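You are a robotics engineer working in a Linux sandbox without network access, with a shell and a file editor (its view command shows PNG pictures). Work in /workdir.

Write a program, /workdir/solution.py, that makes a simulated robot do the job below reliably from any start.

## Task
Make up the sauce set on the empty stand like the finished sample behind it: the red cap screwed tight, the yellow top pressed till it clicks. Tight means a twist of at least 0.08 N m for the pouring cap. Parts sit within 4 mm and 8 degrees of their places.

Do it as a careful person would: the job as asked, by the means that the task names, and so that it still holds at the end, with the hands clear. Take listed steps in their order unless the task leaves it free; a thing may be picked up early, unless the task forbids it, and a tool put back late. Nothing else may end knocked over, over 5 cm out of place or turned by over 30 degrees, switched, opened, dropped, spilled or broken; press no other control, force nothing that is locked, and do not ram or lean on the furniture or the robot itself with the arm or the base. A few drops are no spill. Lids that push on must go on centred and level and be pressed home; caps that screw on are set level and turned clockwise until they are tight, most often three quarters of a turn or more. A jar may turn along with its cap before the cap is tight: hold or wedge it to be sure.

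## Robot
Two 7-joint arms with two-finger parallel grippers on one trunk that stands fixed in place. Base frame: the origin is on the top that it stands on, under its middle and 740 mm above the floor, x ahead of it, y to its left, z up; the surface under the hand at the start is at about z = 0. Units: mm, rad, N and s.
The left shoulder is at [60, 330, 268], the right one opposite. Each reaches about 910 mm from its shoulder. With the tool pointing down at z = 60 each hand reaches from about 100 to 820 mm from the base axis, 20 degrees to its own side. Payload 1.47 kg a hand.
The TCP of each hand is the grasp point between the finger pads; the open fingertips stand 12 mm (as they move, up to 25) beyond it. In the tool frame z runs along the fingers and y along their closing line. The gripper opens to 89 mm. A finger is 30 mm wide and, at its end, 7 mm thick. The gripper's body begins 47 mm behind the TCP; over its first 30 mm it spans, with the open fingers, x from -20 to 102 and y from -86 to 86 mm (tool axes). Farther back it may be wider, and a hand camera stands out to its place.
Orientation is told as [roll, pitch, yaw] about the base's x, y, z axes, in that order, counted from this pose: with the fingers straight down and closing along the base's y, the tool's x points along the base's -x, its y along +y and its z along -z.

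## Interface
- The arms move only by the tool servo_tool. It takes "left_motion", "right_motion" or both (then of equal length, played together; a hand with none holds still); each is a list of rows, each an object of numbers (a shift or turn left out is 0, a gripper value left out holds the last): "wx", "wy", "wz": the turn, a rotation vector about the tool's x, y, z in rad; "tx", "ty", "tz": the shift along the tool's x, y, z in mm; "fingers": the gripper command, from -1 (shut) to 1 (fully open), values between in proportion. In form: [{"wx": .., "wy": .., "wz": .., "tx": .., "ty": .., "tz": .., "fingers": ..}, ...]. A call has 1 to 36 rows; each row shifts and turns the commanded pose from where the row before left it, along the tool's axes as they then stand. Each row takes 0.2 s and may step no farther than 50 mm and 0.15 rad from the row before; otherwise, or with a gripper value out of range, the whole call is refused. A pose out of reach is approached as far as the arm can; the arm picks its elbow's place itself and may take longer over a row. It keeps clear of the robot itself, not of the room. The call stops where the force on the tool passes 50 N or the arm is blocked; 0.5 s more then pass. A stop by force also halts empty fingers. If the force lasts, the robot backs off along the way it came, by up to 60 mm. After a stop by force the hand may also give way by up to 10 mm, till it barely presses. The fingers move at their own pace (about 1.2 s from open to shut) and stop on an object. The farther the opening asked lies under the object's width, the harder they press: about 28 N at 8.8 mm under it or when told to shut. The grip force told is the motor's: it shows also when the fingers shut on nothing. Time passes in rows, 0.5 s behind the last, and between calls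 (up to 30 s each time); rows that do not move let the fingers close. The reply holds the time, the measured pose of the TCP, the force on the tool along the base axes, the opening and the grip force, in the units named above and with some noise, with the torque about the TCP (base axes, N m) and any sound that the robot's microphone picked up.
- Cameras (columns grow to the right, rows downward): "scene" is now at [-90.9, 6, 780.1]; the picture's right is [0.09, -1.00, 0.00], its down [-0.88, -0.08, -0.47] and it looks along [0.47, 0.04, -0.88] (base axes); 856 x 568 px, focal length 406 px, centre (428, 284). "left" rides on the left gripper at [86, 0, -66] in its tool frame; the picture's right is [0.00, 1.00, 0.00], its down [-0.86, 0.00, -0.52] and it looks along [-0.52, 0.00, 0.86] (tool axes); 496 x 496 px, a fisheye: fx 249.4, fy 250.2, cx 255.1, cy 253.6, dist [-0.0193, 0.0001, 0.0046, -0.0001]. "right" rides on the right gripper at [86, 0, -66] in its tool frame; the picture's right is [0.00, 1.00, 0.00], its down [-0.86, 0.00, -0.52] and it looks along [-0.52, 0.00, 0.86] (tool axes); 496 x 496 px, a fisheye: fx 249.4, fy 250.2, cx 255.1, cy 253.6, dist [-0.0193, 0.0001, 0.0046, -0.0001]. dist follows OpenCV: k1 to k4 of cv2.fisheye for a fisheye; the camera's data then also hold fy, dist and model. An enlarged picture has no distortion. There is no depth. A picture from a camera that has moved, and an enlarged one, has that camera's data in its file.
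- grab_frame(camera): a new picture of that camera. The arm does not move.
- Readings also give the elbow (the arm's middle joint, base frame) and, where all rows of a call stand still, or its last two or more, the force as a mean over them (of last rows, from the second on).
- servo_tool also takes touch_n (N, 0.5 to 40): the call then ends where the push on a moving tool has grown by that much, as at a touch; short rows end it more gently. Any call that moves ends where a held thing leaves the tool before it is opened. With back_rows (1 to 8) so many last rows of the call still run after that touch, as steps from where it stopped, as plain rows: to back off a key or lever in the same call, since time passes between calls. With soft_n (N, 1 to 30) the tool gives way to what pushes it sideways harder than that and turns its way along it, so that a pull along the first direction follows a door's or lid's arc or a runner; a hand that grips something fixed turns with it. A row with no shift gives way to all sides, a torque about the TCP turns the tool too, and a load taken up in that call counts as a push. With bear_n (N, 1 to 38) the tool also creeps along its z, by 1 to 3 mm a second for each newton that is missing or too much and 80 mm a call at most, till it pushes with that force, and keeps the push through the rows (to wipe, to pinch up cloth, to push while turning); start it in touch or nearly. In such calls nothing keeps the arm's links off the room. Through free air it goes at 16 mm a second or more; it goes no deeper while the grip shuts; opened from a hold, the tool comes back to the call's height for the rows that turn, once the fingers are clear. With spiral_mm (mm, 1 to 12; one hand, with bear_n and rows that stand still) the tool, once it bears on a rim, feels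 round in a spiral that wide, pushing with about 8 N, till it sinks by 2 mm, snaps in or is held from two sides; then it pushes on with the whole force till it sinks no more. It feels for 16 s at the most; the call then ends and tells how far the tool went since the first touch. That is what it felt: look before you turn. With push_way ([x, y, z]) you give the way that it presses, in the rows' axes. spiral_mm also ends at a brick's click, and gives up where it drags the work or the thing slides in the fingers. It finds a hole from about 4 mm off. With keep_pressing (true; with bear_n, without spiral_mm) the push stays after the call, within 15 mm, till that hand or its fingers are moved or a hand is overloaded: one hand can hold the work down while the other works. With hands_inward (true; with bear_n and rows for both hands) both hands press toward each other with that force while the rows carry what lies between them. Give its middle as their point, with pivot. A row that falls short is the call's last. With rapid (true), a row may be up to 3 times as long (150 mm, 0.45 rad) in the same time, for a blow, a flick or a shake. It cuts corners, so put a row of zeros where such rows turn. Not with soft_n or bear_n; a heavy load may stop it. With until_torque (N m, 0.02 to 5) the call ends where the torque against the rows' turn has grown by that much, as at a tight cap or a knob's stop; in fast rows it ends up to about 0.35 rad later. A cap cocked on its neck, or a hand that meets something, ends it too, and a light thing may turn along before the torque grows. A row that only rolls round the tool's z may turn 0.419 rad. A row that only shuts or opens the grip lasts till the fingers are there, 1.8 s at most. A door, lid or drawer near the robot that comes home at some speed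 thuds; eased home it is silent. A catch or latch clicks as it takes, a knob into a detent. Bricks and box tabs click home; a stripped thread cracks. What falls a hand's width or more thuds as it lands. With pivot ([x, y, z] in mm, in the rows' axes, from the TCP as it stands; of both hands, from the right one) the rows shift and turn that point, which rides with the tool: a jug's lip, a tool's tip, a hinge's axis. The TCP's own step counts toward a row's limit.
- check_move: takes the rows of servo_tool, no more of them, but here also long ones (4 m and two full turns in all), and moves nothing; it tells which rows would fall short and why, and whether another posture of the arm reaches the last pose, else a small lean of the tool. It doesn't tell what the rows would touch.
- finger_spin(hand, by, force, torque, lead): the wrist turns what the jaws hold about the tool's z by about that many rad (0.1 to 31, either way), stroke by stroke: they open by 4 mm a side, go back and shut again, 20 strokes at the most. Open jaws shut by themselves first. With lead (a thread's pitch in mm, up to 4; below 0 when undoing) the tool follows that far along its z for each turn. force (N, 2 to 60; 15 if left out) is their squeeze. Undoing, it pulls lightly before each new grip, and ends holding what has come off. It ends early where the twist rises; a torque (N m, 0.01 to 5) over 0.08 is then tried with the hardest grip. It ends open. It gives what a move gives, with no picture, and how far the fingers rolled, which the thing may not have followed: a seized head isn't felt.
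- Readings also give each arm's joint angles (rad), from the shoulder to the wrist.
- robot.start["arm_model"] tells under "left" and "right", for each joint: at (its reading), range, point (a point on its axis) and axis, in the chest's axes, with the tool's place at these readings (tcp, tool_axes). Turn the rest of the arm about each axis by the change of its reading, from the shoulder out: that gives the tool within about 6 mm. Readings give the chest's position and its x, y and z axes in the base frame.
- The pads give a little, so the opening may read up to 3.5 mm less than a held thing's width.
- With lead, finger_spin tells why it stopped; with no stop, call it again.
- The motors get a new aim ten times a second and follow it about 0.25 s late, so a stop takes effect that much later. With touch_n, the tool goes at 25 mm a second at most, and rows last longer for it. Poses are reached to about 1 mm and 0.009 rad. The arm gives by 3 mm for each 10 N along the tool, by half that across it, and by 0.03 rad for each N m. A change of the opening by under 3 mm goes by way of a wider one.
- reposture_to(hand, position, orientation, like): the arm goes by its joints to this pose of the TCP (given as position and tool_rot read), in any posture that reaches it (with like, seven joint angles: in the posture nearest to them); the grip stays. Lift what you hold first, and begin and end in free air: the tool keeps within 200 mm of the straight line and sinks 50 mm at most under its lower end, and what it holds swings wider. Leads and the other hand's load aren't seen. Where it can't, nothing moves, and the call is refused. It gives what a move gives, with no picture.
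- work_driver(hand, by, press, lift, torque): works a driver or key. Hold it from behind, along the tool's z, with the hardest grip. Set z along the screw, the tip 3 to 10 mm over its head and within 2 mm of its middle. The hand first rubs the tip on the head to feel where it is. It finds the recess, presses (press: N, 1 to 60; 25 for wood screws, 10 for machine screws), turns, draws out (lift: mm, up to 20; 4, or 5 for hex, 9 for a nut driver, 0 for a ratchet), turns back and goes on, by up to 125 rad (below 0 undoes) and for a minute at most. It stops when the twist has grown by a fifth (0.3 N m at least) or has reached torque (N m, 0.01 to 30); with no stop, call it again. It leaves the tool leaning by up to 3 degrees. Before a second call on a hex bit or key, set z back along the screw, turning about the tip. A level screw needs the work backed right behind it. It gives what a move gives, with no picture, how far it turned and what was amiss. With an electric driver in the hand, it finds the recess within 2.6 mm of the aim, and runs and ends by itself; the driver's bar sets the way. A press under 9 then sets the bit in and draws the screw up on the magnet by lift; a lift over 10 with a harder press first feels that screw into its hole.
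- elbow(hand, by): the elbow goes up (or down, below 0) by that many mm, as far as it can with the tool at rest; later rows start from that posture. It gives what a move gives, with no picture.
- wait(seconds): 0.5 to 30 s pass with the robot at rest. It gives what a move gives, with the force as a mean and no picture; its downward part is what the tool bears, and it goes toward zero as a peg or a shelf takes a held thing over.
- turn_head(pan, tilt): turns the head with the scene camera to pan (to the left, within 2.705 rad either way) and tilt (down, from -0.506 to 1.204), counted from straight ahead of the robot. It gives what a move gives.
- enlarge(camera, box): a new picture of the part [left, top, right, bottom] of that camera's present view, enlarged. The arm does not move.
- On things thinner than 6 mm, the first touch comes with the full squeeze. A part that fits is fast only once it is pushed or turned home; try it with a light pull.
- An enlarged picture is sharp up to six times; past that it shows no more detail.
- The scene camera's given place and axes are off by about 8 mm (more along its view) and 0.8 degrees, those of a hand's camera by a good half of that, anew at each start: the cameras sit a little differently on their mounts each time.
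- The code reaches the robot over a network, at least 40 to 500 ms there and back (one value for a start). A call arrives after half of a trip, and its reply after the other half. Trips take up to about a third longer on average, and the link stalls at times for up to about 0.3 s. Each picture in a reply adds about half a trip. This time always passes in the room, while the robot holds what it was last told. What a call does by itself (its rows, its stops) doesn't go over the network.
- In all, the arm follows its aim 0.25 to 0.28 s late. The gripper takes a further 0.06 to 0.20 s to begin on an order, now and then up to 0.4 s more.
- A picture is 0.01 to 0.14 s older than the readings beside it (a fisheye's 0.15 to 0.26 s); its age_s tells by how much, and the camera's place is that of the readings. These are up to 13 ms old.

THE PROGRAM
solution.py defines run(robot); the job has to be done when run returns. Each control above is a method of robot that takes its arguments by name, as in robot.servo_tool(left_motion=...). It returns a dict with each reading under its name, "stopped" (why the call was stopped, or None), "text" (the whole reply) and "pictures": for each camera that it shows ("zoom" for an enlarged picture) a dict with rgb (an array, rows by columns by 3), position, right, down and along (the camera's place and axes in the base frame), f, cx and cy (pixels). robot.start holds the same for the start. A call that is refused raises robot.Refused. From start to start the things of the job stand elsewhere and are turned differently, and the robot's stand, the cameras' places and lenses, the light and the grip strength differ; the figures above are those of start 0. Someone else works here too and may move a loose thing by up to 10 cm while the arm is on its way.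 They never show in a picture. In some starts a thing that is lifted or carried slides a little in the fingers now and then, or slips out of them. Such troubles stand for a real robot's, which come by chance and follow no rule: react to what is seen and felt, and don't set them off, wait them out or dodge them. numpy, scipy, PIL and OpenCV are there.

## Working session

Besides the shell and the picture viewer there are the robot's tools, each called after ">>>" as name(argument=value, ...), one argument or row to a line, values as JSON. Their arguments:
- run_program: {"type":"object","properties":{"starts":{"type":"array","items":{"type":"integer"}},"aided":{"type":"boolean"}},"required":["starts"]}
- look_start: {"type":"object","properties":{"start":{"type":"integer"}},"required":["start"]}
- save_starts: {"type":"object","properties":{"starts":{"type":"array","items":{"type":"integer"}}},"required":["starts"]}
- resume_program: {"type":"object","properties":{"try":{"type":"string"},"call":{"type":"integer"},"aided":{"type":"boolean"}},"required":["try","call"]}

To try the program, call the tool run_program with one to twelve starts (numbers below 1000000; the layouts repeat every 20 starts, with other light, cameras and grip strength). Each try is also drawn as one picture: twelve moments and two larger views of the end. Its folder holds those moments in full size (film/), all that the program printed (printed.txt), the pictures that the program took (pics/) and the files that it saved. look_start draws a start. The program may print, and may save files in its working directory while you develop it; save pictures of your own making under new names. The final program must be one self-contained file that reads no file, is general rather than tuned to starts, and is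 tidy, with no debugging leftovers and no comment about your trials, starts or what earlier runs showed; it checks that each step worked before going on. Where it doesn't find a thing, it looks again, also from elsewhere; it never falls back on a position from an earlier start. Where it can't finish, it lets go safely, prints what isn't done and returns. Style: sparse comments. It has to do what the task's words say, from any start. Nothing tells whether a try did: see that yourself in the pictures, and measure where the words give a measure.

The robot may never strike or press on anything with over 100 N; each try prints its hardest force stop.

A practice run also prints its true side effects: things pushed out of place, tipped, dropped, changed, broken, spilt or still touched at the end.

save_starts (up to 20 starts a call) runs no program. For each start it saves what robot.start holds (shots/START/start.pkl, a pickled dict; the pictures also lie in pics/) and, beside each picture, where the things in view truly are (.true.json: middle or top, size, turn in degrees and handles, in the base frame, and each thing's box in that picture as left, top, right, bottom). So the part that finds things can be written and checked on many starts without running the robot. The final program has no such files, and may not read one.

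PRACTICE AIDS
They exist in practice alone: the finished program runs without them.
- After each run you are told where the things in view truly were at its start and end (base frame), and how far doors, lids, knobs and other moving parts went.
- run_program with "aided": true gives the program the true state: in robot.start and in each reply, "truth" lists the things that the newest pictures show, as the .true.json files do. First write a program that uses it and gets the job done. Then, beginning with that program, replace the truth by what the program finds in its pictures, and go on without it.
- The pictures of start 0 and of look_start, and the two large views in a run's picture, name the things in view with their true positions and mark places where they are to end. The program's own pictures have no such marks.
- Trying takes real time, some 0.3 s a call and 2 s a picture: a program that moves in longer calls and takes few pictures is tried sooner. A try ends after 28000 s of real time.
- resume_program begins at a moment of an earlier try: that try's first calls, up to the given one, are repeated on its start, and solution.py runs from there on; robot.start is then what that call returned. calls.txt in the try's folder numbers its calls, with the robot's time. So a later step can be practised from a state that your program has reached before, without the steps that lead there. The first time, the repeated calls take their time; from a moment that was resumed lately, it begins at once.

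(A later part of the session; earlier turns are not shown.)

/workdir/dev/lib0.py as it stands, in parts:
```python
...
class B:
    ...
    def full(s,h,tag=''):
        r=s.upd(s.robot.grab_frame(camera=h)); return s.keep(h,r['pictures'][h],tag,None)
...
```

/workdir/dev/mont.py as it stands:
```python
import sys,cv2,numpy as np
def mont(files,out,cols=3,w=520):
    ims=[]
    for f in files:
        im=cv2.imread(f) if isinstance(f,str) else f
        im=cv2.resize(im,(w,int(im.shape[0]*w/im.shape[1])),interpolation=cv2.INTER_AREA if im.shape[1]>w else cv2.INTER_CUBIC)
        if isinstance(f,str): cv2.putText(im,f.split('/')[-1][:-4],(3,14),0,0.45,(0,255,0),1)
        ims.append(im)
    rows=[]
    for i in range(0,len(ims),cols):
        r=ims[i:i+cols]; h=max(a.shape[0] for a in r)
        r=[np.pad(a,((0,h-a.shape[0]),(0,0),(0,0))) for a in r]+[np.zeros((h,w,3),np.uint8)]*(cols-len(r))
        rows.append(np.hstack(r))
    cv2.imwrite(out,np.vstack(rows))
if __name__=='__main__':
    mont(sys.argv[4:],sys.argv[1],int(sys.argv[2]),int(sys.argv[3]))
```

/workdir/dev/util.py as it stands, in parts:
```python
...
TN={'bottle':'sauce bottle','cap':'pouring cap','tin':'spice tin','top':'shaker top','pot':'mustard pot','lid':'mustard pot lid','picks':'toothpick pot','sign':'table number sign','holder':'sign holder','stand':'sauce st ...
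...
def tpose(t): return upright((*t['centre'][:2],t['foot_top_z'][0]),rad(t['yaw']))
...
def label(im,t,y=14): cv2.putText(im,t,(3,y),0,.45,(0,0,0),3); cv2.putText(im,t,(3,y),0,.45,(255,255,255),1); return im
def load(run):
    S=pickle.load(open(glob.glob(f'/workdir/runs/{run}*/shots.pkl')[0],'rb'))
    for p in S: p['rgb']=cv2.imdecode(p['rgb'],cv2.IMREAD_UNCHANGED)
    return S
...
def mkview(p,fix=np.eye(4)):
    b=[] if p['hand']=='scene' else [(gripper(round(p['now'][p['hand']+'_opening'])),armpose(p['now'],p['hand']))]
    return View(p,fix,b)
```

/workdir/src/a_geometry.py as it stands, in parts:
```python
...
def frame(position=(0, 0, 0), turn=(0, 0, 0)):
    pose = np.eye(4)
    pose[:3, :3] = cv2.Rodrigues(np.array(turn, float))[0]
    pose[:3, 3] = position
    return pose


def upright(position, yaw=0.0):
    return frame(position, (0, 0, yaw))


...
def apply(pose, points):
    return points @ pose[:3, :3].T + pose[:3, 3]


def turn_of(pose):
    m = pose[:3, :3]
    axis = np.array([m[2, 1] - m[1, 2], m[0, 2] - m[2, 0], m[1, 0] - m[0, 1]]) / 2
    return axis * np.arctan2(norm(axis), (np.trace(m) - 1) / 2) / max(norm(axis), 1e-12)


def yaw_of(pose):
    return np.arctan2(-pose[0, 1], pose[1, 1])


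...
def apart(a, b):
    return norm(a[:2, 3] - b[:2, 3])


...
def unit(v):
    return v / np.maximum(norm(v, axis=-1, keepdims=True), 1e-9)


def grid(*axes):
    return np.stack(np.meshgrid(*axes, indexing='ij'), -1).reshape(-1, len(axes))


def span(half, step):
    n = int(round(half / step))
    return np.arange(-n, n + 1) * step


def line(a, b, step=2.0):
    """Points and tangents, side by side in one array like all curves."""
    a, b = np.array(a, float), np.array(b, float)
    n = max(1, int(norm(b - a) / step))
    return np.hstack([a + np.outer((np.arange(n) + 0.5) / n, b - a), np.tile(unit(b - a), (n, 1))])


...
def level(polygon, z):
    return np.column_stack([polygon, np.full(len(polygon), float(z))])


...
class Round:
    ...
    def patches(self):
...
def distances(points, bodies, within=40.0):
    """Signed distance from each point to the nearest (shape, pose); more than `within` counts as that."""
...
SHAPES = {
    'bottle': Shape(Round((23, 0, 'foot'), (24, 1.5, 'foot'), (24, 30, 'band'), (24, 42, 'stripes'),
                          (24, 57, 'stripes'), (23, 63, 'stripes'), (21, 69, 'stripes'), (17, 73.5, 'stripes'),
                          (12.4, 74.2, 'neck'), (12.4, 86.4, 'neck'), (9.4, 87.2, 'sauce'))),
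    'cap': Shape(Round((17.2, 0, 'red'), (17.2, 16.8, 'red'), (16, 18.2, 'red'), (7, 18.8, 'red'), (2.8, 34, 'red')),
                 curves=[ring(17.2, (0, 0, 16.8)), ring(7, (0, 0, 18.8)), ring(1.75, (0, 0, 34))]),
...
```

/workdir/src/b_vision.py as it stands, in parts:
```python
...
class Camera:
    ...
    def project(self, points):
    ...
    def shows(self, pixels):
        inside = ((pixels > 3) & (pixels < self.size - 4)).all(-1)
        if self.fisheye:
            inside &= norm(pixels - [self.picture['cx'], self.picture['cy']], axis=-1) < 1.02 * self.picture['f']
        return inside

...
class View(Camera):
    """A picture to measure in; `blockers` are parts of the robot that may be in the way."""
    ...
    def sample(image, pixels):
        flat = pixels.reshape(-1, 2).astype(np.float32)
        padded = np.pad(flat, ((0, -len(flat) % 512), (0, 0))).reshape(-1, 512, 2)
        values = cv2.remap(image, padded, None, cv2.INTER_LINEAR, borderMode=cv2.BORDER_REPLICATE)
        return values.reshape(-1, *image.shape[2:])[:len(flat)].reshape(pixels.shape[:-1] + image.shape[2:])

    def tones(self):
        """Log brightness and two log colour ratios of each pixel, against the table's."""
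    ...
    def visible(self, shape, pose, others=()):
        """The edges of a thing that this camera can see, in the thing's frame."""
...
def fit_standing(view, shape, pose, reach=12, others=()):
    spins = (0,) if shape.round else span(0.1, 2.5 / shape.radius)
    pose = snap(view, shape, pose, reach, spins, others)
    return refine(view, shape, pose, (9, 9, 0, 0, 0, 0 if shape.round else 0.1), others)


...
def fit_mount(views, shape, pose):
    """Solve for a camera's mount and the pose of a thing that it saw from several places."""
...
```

View /workdir/dev/m.png

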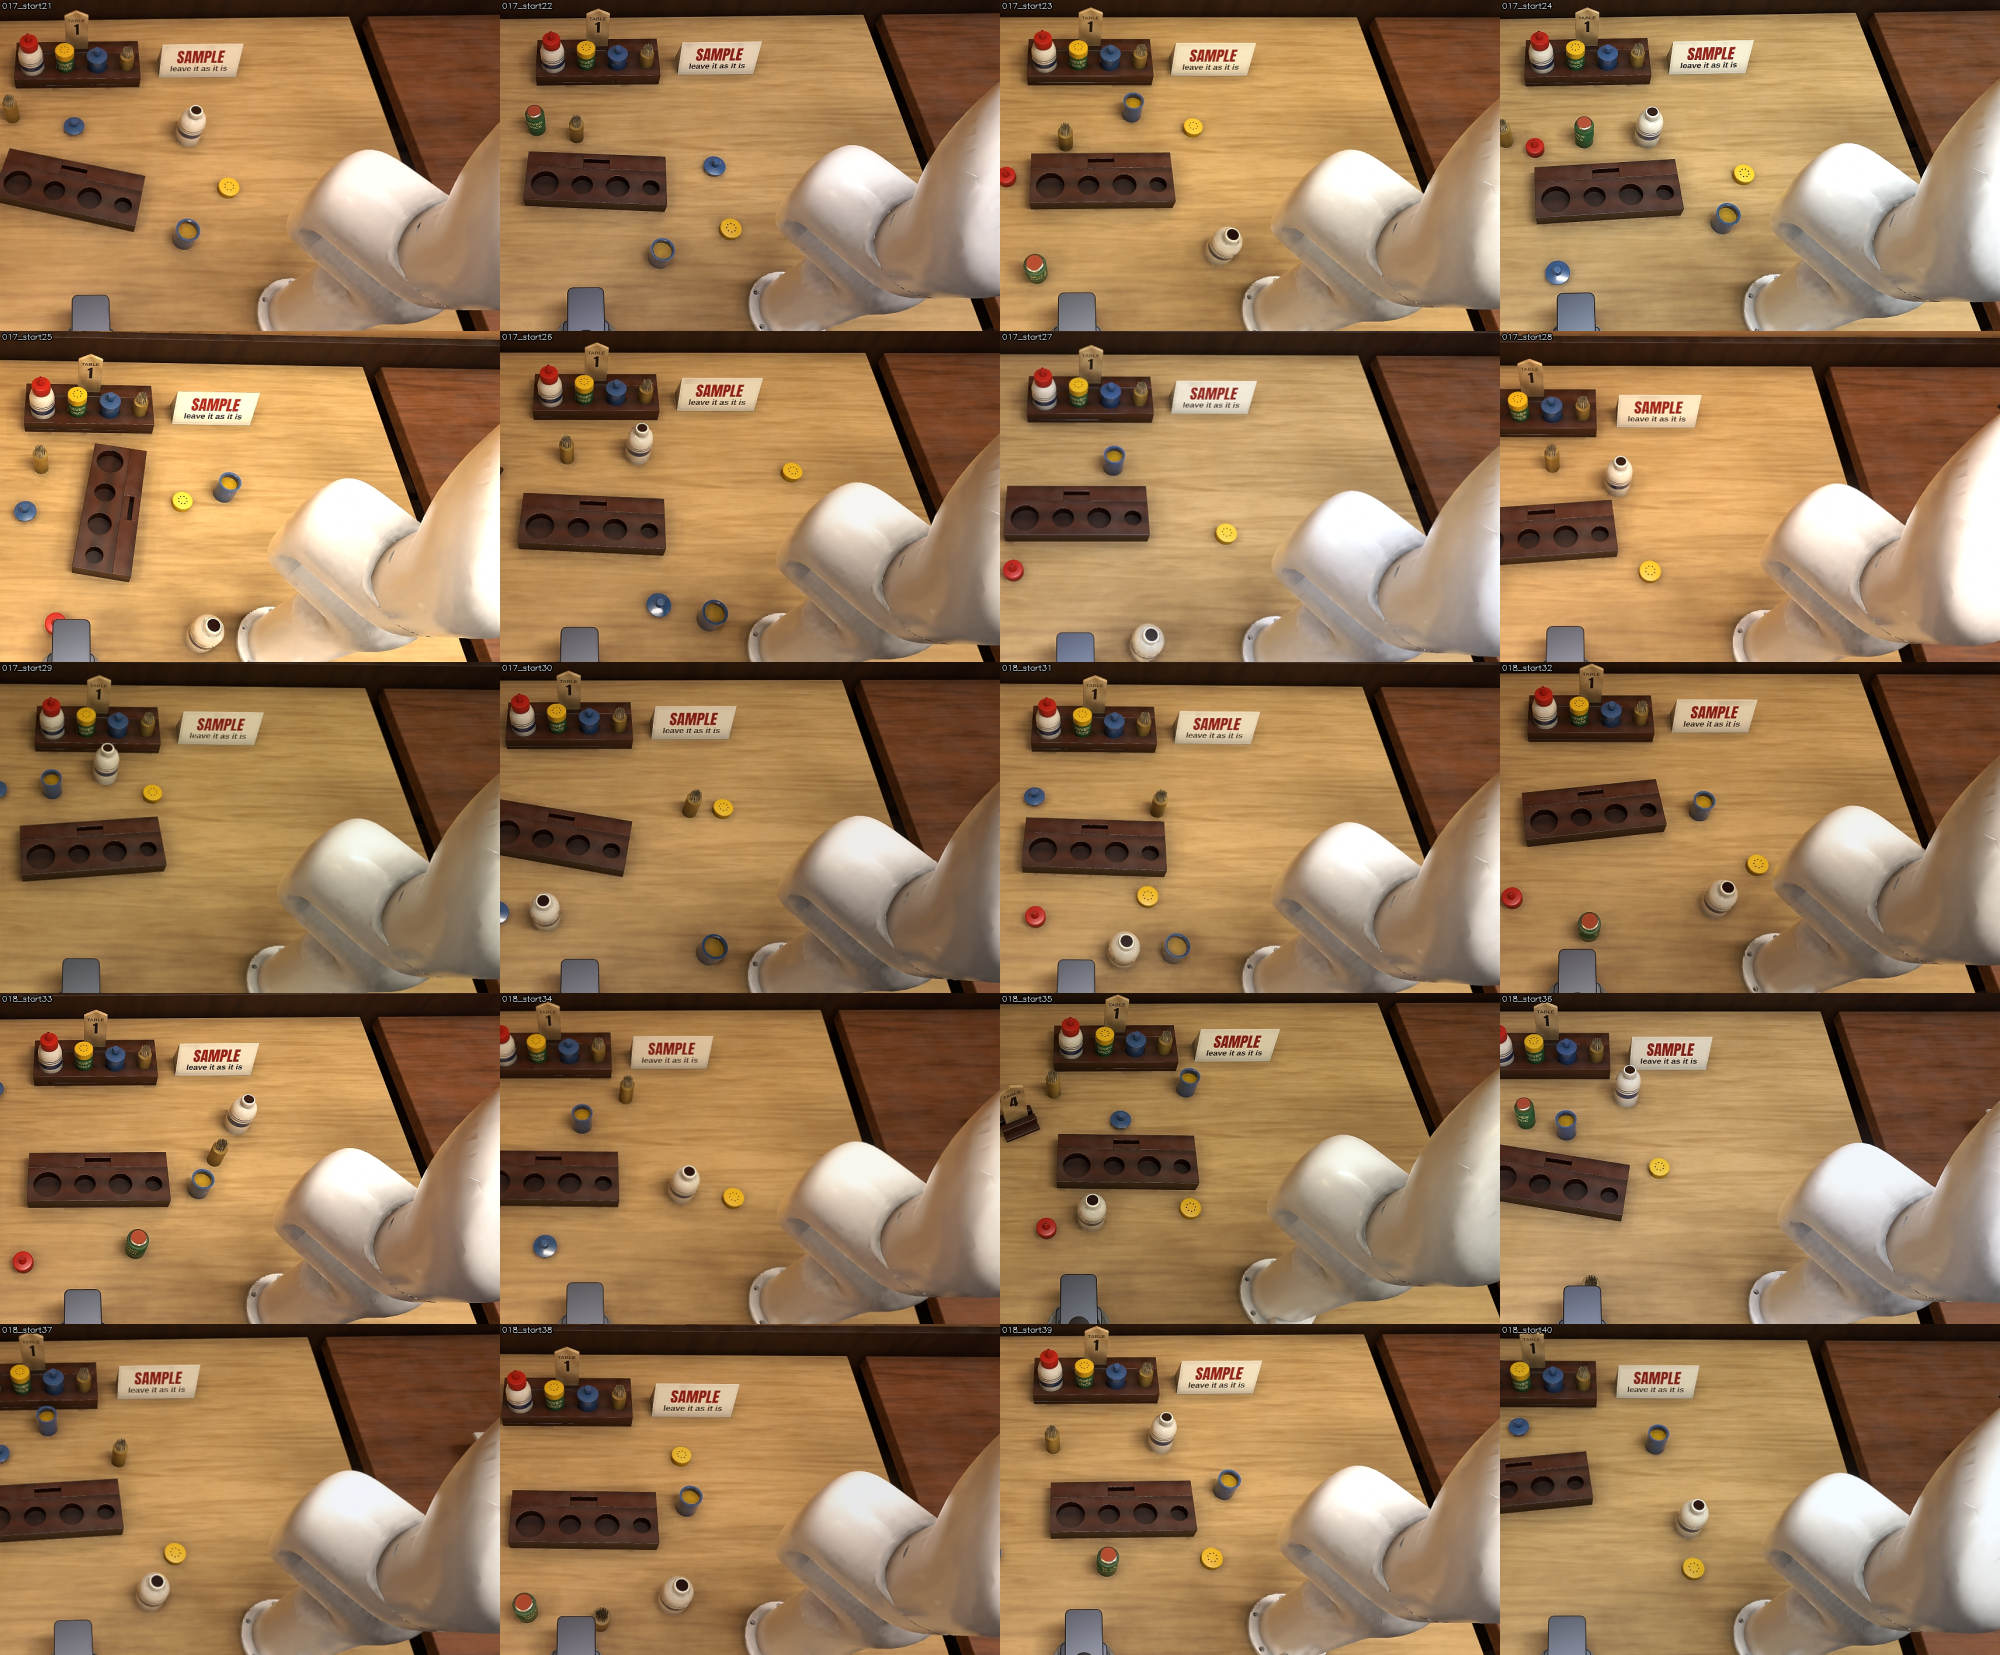

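View /workdir/dev/m2.png

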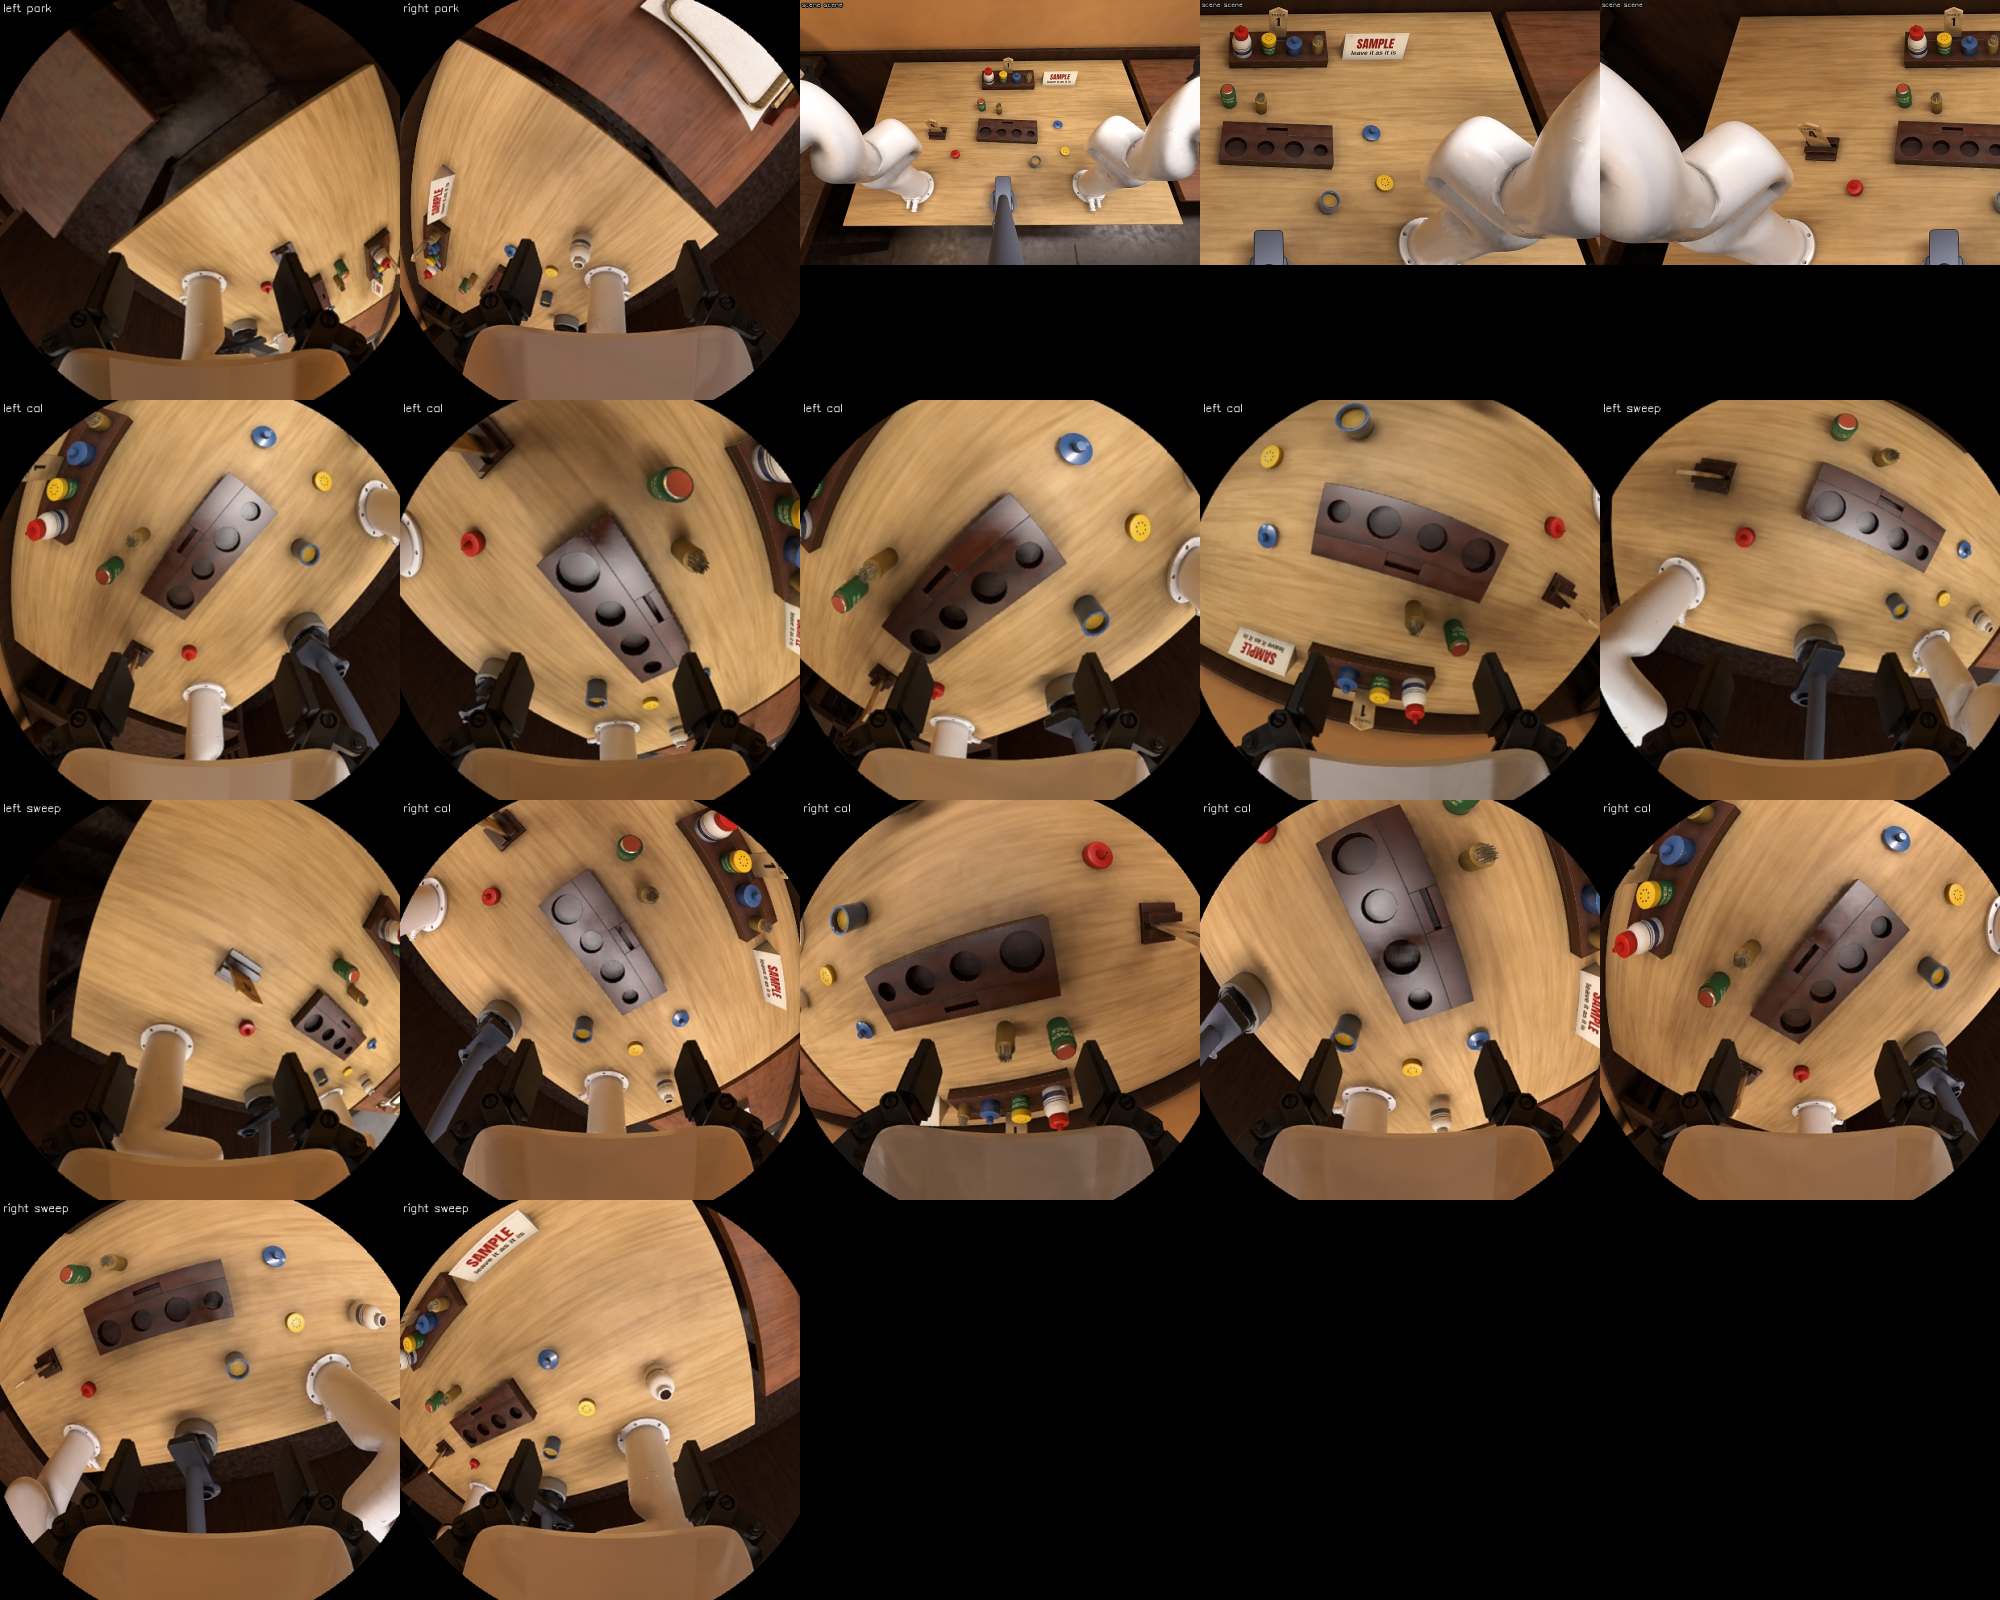

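```bash
cd /workdir && cat > dev/t7.py <<'E'
from util import *
RUNS=[r[5:] for r in sorted(glob.glob('runs/01[78]_*'))]
OUT={}
for run in RUNS:
    S=load(run); T=S[-1]['truth']; st=tpose(T['sauce stand']); FIX={'scene':np.eye(4)}
    for h in ('left','right'):
        res=[]
        for zoom in (False,True):
            vs=[mkview(p) for p in S if p['hand']==h and p['tag']=='cal' and (p['box'] is not None)==zoom]
            res.append(fit_mount(vs,SHAPES['stand'],frame((np.random.randn()*8,np.random.randn()*8,0))@st@upright((0,0,0),np.random.randn()*.02)))
        fix,pose,sup=res[1]; d=inv(res[0][0])@fix
        print(run,h[0],fix[:3,3],np.degrees(turn_of(fix)),'stand err',pose[:2,3]-st[:2,3],'%.2f'%np.degrees(yaw_of(pose)-yaw_of(st)),'sup %.2f %.2f'%(res[0][2],sup),'raw-zoom',d[:3,3],np.degrees(turn_of(d)),flush=True); FIX[h]=fix
    OUT[run]=FIX
pickle.dump(OUT,open('dev/fixes.pkl','wb'))
E
python3 dev/t7.py
```

```text
017_start21 l [-0.41 -2.29 -3.07] [-0.12 -0.01  0.39] stand err [-0.25  0.21] 0.01 sup 0.82 0.83 raw-zoom [-0.18 -0.    0.51] [ 0.08 -0.02  0.04]
017_start21 r [ 1.36  0.57 -2.26] [ 0.25 -0.18 -0.41] stand err [-0.55 -0.29] 0.05 sup 0.79 0.86 raw-zoom [0.32 0.08 0.89] [ 0.11 -0.11 -0.03]
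017_start22 l [ 0.23 -4.57 -0.43] [0.32 0.43 0.01] stand err [0.67 1.  ] -0.23 sup 0.80 0.83 raw-zoom [-0.05 -0.46  0.55] [-0.01 -0.07  0.1 ]
017_start22 r [-1.67 -0.04 -7.68] [-0.31 -0.31 -0.37] stand err [0.12 0.5 ] -0.42 sup 0.81 0.86 raw-zoom [0.35 0.16 0.61] [ 0.11 -0.15  0.09]
017_start23 l [-3.14  5.23 -3.69] [ 0.25 -0.12 -0.26] stand err [-1.13  0.26] 0.34 sup 0.80 0.83 raw-zoom [ 0.01 -0.39  0.57] [ 0.02 -0.05  0.02]
017_start23 r [-3.21 -0.81 -0.89] [ 0.71 -0.08  0.14] stand err [-0.81 -0.08] 0.16 sup 0.80 0.88 raw-zoom [0.36 0.3  0.49] [ 0.13 -0.13  0.05]
017_start24 l [5.43 2.28 7.68] [-0.31  0.25 -0.07] stand err [ 0.4  -0.32] -0.34 sup 0.79 0.86 raw-zoom [-0.29 -0.14  0.36] [ 0.06  0.03 -0.04]
017_start24 r [-1.41 -1.6  -6.73] [ 0.17 -0.44  0.08] stand err [-0.49 -0.02] -0.50 sup 0.78 0.87 raw-zoom [ 0.42 -0.55  0.65] [-0.03 -0.16  0.06]
017_start25 l [1.72 0.7  0.12] [ 0.08  0.12 -0.16] stand err [0.46 0.55] -0.41 sup 0.85 0.89 raw-zoom [-0.99 -0.28  0.67] [ 0.03  0.14 -0.04]
017_start25 r [ 6.75  1.18 -3.54] [-0.08 -0.46  0.64] stand err [0.05 0.49] -0.26 sup 0.82 0.86 raw-zoom [-0.18 -0.36  0.49] [ 0.   -0.02 -0.01]
017_start26 l [-1.5  1.9 -1.5] [-0.01  0.04  0.32] stand err [-0.09 -0.8 ] 0.33 sup 0.79 0.82 raw-zoom [-0.35 -0.38  0.67] [0.02 0.01 0.03]
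017_start26 r [-2.54  1.66  0.22] [-0.37  0.02 -0.14] stand err [ 0.11 -0.16] 0.22 sup 0.79 0.87 raw-zoom [ 0.09 -0.07  0.48] [ 0.07 -0.09  0.06]
017_start27 l [ 0.54  2.1  -5.94] [-0.21 -0.29 -0.13] stand err [-0.28 -0.13] -0.03 sup 0.80 0.84 raw-zoom [ 0.34 -0.38  0.67] [ 0.01 -0.14  0.1 ]
017_start27 r [ 0.7  -0.99 -9.38] [ 0.6   0.26 -0.39] stand err [ 0.02 -0.63] 0.00 sup 0.78 0.83 raw-zoom [ 0.25 -0.73  0.61] [-0.06 -0.11 -0.03]
017_start28 l [-1.63 -0.05  0.4 ] [ 0.18 -0.05 -0.13] stand err [-0.05  0.51] 0.20 sup 0.81 0.86 raw-zoom [-0.7  -0.41  0.34] [0.01 0.07 0.04]
017_start28 r [ 1.59 -6.68 -9.75] [ 0.04  0.6  -0.02] stand err [-0.92  0.18] 0.43 sup 0.78 0.83 raw-zoom [ 0.13 -1.12  0.3 ] [-0.1  -0.06 -0.17]
017_start29 l [-0.46  0.85 -7.17] [-0.32 -0.42 -0.22] stand err [-1.11  0.09] 0.23 sup 0.80 0.84 raw-zoom [-0.41 -0.17  0.23] [0.06 0.03 0.02]
017_start29 r [ 1.33 -2.04  4.17] [-0.08  0.14 -0.12] stand err [-0.72  0.18] 0.33 sup 0.79 0.85 raw-zoom [ 0.21 -0.72  0.63] [-0.05 -0.11  0.01]
017_start30 l [1.38 2.97 3.5 ] [-0.57 -0.3  -0.17] stand err [-0.26  0.35] -0.41 sup 0.81 0.85 raw-zoom [-0.63 -0.47  0.71] [ 0.01  0.09 -0.01]
017_start30 r [-2.88 -2.79 -0.51] [-0.26  0.27 -0.06] stand err [-0.63 -0.28] -0.20 sup 0.79 0.80 raw-zoom [-0.23 -0.21  0.78] [ 0.06  0.01 -0.  ]
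018_start31 l [1.64 1.54 1.17] [ 0.11 -0.15 -0.21] stand err [-0.2   1.38] -0.49 sup 0.80 0.83 raw-zoom [-0.86 -0.42  0.41] [ 0.02  0.11 -0.03]
018_start31 r [-0.19  5.59 -9.94] [-0.17 -0.34 -0.02] stand err [-0.57  0.67] -0.35 sup 0.79 0.85 raw-zoom [ 0.46 -0.53  0.76] [ 0.01 -0.15 -0.02]
018_start32 l [-1.16  0.27  5.68] [-0.25  0.05 -0.24] stand err [ 0.23 -0.19] -0.04 sup 0.80 0.81 raw-zoom [-0.83 -0.55  0.64] [-0.01  0.12 -0.02]
018_start32 r [-5.24  3.1   1.95] [ 0.75 -0.49  0.04] stand err [-0.3   0.65] -0.01 sup 0.78 0.87 raw-zoom [ 0.16 -0.7   0.58] [-0.03 -0.02 -0.15]
018_start33 l [ 1.88 -0.96  6.11] [ 0.06  0.78 -0.15] stand err [-0.74  0.17] -0.10 sup 0.79 0.84 raw-zoom [-0.34 -0.4   0.4 ] [ 0.01  0.01 -0.  ]
018_start33 r [-4.13 -5.74 -3.08] [-0.15  0.05  0.45] stand err [-0.31 -0.1 ] -0.13 sup 0.79 0.88 raw-zoom [ 0.27 -0.14  0.48] [ 0.06 -0.12  0.04]
018_start34 l [ 0.17  0.26 -0.89] [-0.   -0.08 -0.3 ] stand err [0.13 0.36] 0.09 sup 0.80 0.81 raw-zoom [-0.28 -0.52  0.51] [-0.02  0.01  0.01]
018_start34 r [-2.83 -3.6   0.81] [ 0.26 -0.34 -0.18] stand err [-0.43  0.7 ] 0.12 sup 0.79 0.81 raw-zoom [-0.32 -0.22  0.56] [ 0.05 -0.03  0.11]
018_start35 l [ 6.79 -0.24 -0.87] [-0.02 -0.34 -0.08] stand err [-1.2  -0.65] -0.25 sup 0.78 0.81 raw-zoom [-0.32 -0.4   0.59] [0.03 0.   0.06]
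018_start35 r [0.43 3.95 2.59] [ 0.45 -0.03 -0.04] stand err [-0.53 -0.08] -0.14 sup 0.77 0.83 raw-zoom [-0.03 -0.87  0.81] [-0.07 -0.05 -0.02]
018_start36 l [ 6.08 -0.88 -5.17] [ 0.1  -0.02 -0.15] stand err [-1.78  0.35] -0.40 sup 0.81 0.86 raw-zoom [-0.76 -0.31  0.6 ] [ 0.03  0.12 -0.05]
018_start36 r [ 2.42 -2.87  0.31] [ 0.09  0.06 -0.36] stand err [-1.3  -0.22] -0.22 sup 0.79 0.83 raw-zoom [-0.06  0.11  0.61] [ 0.11  0.01 -0.14]
018_start37 l [-0.03 -0.06 -3.13] [ 0.83  0.29 -0.84] stand err [-0.77  0.52] -0.57 sup 0.78 0.83 raw-zoom [-0.34 -0.37  0.7 ] [0.02 0.01 0.02]
018_start37 r [2.39 2.93 2.9 ] [ 0.22 -0.12  0.41] stand err [-0.83 -0.28] -0.66 sup 0.75 0.83 raw-zoom [-0.16 -0.32  0.61] [ 0.04 -0.07  0.07]
018_start38 l [-2.1  -1.31 -0.38] [-0.24 -0.53 -0.02] stand err [-0.42 -1.66] 0.38 sup 0.78 0.82 raw-zoom [-0.27 -0.46  0.62] [0.   0.   0.05]
018_start38 r [ 0.01 -0.37 -0.52] [-0.18 -0.5  -0.52] stand err [ 0.25 -1.16] 0.26 sup 0.81 0.88 raw-zoom [-0.07 -0.41  0.5 ] [ 0.02 -0.03 -0.04]
018_start39 l [ 0.12 -0.25  2.14] [-0.11  0.07  0.43] stand err [-1.69 -0.1 ] -0.61 sup 0.78 0.85 raw-zoom [-0.6  -0.26  0.36] [0.03 0.06 0.  ]
018_start39 r [ 5.82  0.42 -2.69] [-0.    0.25 -0.68] stand err [-0.89 -0.02] -0.29 sup 0.79 0.87 raw-zoom [ 0.23 -0.94  0.64] [-0.08 -0.08 -0.09]
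018_start40 l [ 5.52 -0.04  0.84] [-0.19  0.08  0.09] stand err [0.13 1.09] 0.34 sup 0.80 0.84 raw-zoom [-0.34 -0.5   0.45] [-0.    0.02  0.01]
018_start40 r [-1.66  0.12 -2.27] [-0.3   0.01  0.72] stand err [-0.7  0.9] 0.25 sup 0.79 0.87 raw-zoom [ 0.67 -0.56  0.52] [-0.01 -0.19 -0.  ]
```

```bash
cd /workdir && cat > dev/t8.py <<'E'
from util import *
F=pickle.load(open('dev/fixes.pkl','rb')); acc={}
for run,FIX in F.items():
    S=load(run); T=S[-1]['truth']; W={n:tpose(T[t]) for n,t in TN.items() if t in T}
    for p in S:
        sc=p['hand']=='scene'
        if (p['box'] is None)==sc or p['tag']=='park': continue
        v=mkview(p,FIX[p['hand']]); tones=v.tones(); sh=np.eye(4)
        if sc:
            for n in ('stand',):
                q,s=fit_standing(v,SHAPES[n],W[n],36)
                sh=frame(q[:3,3]-W[n][:3,3])
        for n,tp in W.items():
            if n=='sign' or not v.shows(v.project(apply(tp,SHAPES[n].points))).all() or norm(v.eye[:2]-tp[:2,3])>(1000 if sc else 330): continue
            oth=[(SHAPES[m],W[m]) for m in W if m!=n and apart(W[m],tp)<200]
            if len(v.visible(SHAPES[n],tp,oth))<.9*len(View(p,FIX[p['hand']]).visible(SHAPES[n],tp)) if not sc else False: continue
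            q,s=fit_standing(v,SHAPES[n],sh@tp,12 if sc else 2,oth)
            if s<.45: continue
            for c,patch in SHAPES[n].patches.items():
                fac=(patch[:,3:]@q[:3,:3].T)@unit(v.eye-q[:3,3]); pts=apply(q,patch[:,:3])
                steps=np.arange(2,90,2.); free=distances(pts[:,None]+unit(v.eye-pts)[:,None]*steps[:,None],[(SHAPES[n],q)],1).min(1)>-0.1 if SHAPES[n].round and n!='picks' else True
                k=(fac>.25)&free
                acc.setdefault((n,c,sc),[]).append(v.sample(tones,v.project(pts[k])) if k.any() else np.zeros((0,3)))
        px=v.project(level(grid(np.arange(100,520,30),span(460,30)),0)); acc.setdefault(('table','',sc),[]).append(v.sample(tones,px[v.shows(px)]))
pickle.dump(acc,open('dev/acc.pkl','wb'))
for k in sorted(acc):
    a=np.vstack(acc[k]); print(k,len(acc[k]),np.percentile(a,50,0),np.percentile(a,10,0),np.percentile(a,90,0))
E
time python3 dev/t8.py
```

```text
('bottle', 'sauce', False) 120 [-1.    0.09  0.28] [-1.32 -0.12  0.13] [-0.35  0.26  0.38]
('bottle', 'sauce', True) 26 [-1.27  0.22  0.21] [-1.5  -0.02  0.09] [-0.98  0.3   0.37]
('cap', 'red', False) 173 [-0.63  0.8   0.13] [-1.15  0.39 -0.06] [-0.23  1.18  0.3 ]
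('cap', 'red', True) 25 [-0.69  0.99  0.17] [-0.98  0.57 -0.01] [-0.36  1.21  0.33]
('holder', 'walnut', False) 5 [-0.93  0.05  0.2 ] [-1.63 -0.19 -0.02] [0.18 0.26 0.39]
('holder', 'walnut', True) 16 [-1.08  0.12  0.16] [-1.34  0.02 -0.02] [-0.26  0.25  0.27]
('lid', 'blue', False) 164 [-0.41 -0.42  0.7 ] [-0.78 -0.57  0.52] [-0.05 -0.26  0.79]
('lid', 'blue', True) 27 [-0.4  -0.5   0.76] [-0.67 -0.6   0.62] [-0.21 -0.32  0.8 ]
('picks', 'ochre', False) 148 [-0.74  0.09 -0.32] [-1.05  0.05 -0.46] [-0.46  0.18 -0.21]
('picks', 'ochre', True) 28 [-0.66  0.08 -0.31] [-0.94  0.04 -0.37] [-0.44  0.13 -0.24]
('picks', 'picks', False) 148 [-0.7  -0.04  0.06] [-1.04 -0.09 -0.07] [-0.36  0.03  0.13]
('picks', 'picks', True) 28 [-0.54 -0.06  0.1 ] [-0.77 -0.08  0.06] [-0.39 -0.04  0.14]
('pot', 'blue', False) 156 [-0.16 -0.23  0.49] [-0.39 -0.34  0.36] [ 0.14 -0.15  0.63]
('pot', 'blue', True) 26 [-0.29 -0.34  0.63] [-0.46 -0.46  0.51] [-0.21 -0.22  0.72]
('pot', 'mustard', False) 156 [-0.23 -0.   -0.44] [-0.5  -0.1  -0.95] [0.17 0.04 0.09]
('pot', 'mustard', True) 26 [-0.39  0.03 -0.9 ] [-0.58 -0.01 -1.13] [-0.22  0.06 -0.16]
('pot', 'slate', False) 156 [-0.63 -0.09  0.28] [-0.9  -0.22  0.1 ] [-0.3  -0.02  0.53]
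('pot', 'slate', True) 26 [-0.59 -0.12  0.39] [-0.76 -0.27  0.23] [-0.36 -0.05  0.6 ]
('stand', 'walnut', False) 193 [-0.55 -0.01  0.34] [-1.26 -0.17  0.2 ] [0.07 0.21 0.4 ]
('stand', 'walnut', True) 22 [-0.84  0.13  0.25] [-1.34  0.05  0.16] [-0.67  0.28  0.31]
('table', '', False) 240 [ 0.01 -0.01  0.02] [-0.83 -0.06 -0.03] [0.21 0.05 0.25]
('table', '', True) 40 [-0.   -0.    0.02] [-0.73 -0.09 -0.02] [0.13 0.08 0.3 ]
('tin', 'chili', False) 126 [-0.38  0.51  0.04] [-0.63  0.41  0.01] [-0.21  0.55  0.08]
('tin', 'chili', True) 27 [-0.39  0.52  0.05] [-0.46  0.49  0.03] [-0.3   0.54  0.07]
('tin', 'green', False) 126 [-0.92 -0.32 -0.16] [-1.25 -0.6  -0.36] [-0.59 -0.12 -0.08]
('tin', 'green', True) 27 [-0.78 -0.41 -0.09] [-0.95 -0.66 -0.17] [-0.47 -0.22 -0.05]
('top', 'yellow', False) 133 [ 0.12 -0.08 -0.34] [-0.62 -0.2  -0.73] [ 0.34  0.11 -0.07]
('top', 'yellow', True) 19 [-0.05 -0.   -0.71] [-0.78 -0.07 -1.07] [ 0.07  0.11 -0.47]
real	1m33.996s
user	1m33.792s
sys	0m2.671s
```

```bash
cd /workdir && cat > dev/t9.py <<'E'
from util import *
acc=pickle.load(open('dev/acc.pkl','rb')); ims=[]
keys=sorted({k[:2] for k in acc})
for k in keys:
    im=np.full((300,600,3),255,np.uint8)
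    for j,(ia,ib) in enumerate(((1,2),(0,2))):
        for t in np.arange(-1.5,1.6,.5):
            c=(200,200,200) if t else (120,120,120)
            cv2.line(im,(int(300*j+150+t*90),0),(int(300*j+150+t*90),299),c); cv2.line(im,(300*j,int(150-t*90)),(300*j+299,int(150-t*90)),c)
        for sc,col in ((False,(200,80,0)),(True,(0,0,255))):
            a=np.vstack(acc[k+(sc,)]); a=a[np.random.permutation(len(a))[:1500 if not sc else 300]]
            for p in a: cv2.circle(im,(int(300*j+150+p[ia]*90),int(150-p[ib]*90)),1,col,-1)
    ims.append(label(im,str(k)+'  (rg,bg) | (bright,bg)'))
mont(ims,'dev/m.png',3,600)
E
python3 dev/t9.py
```

```text
(no output)
```

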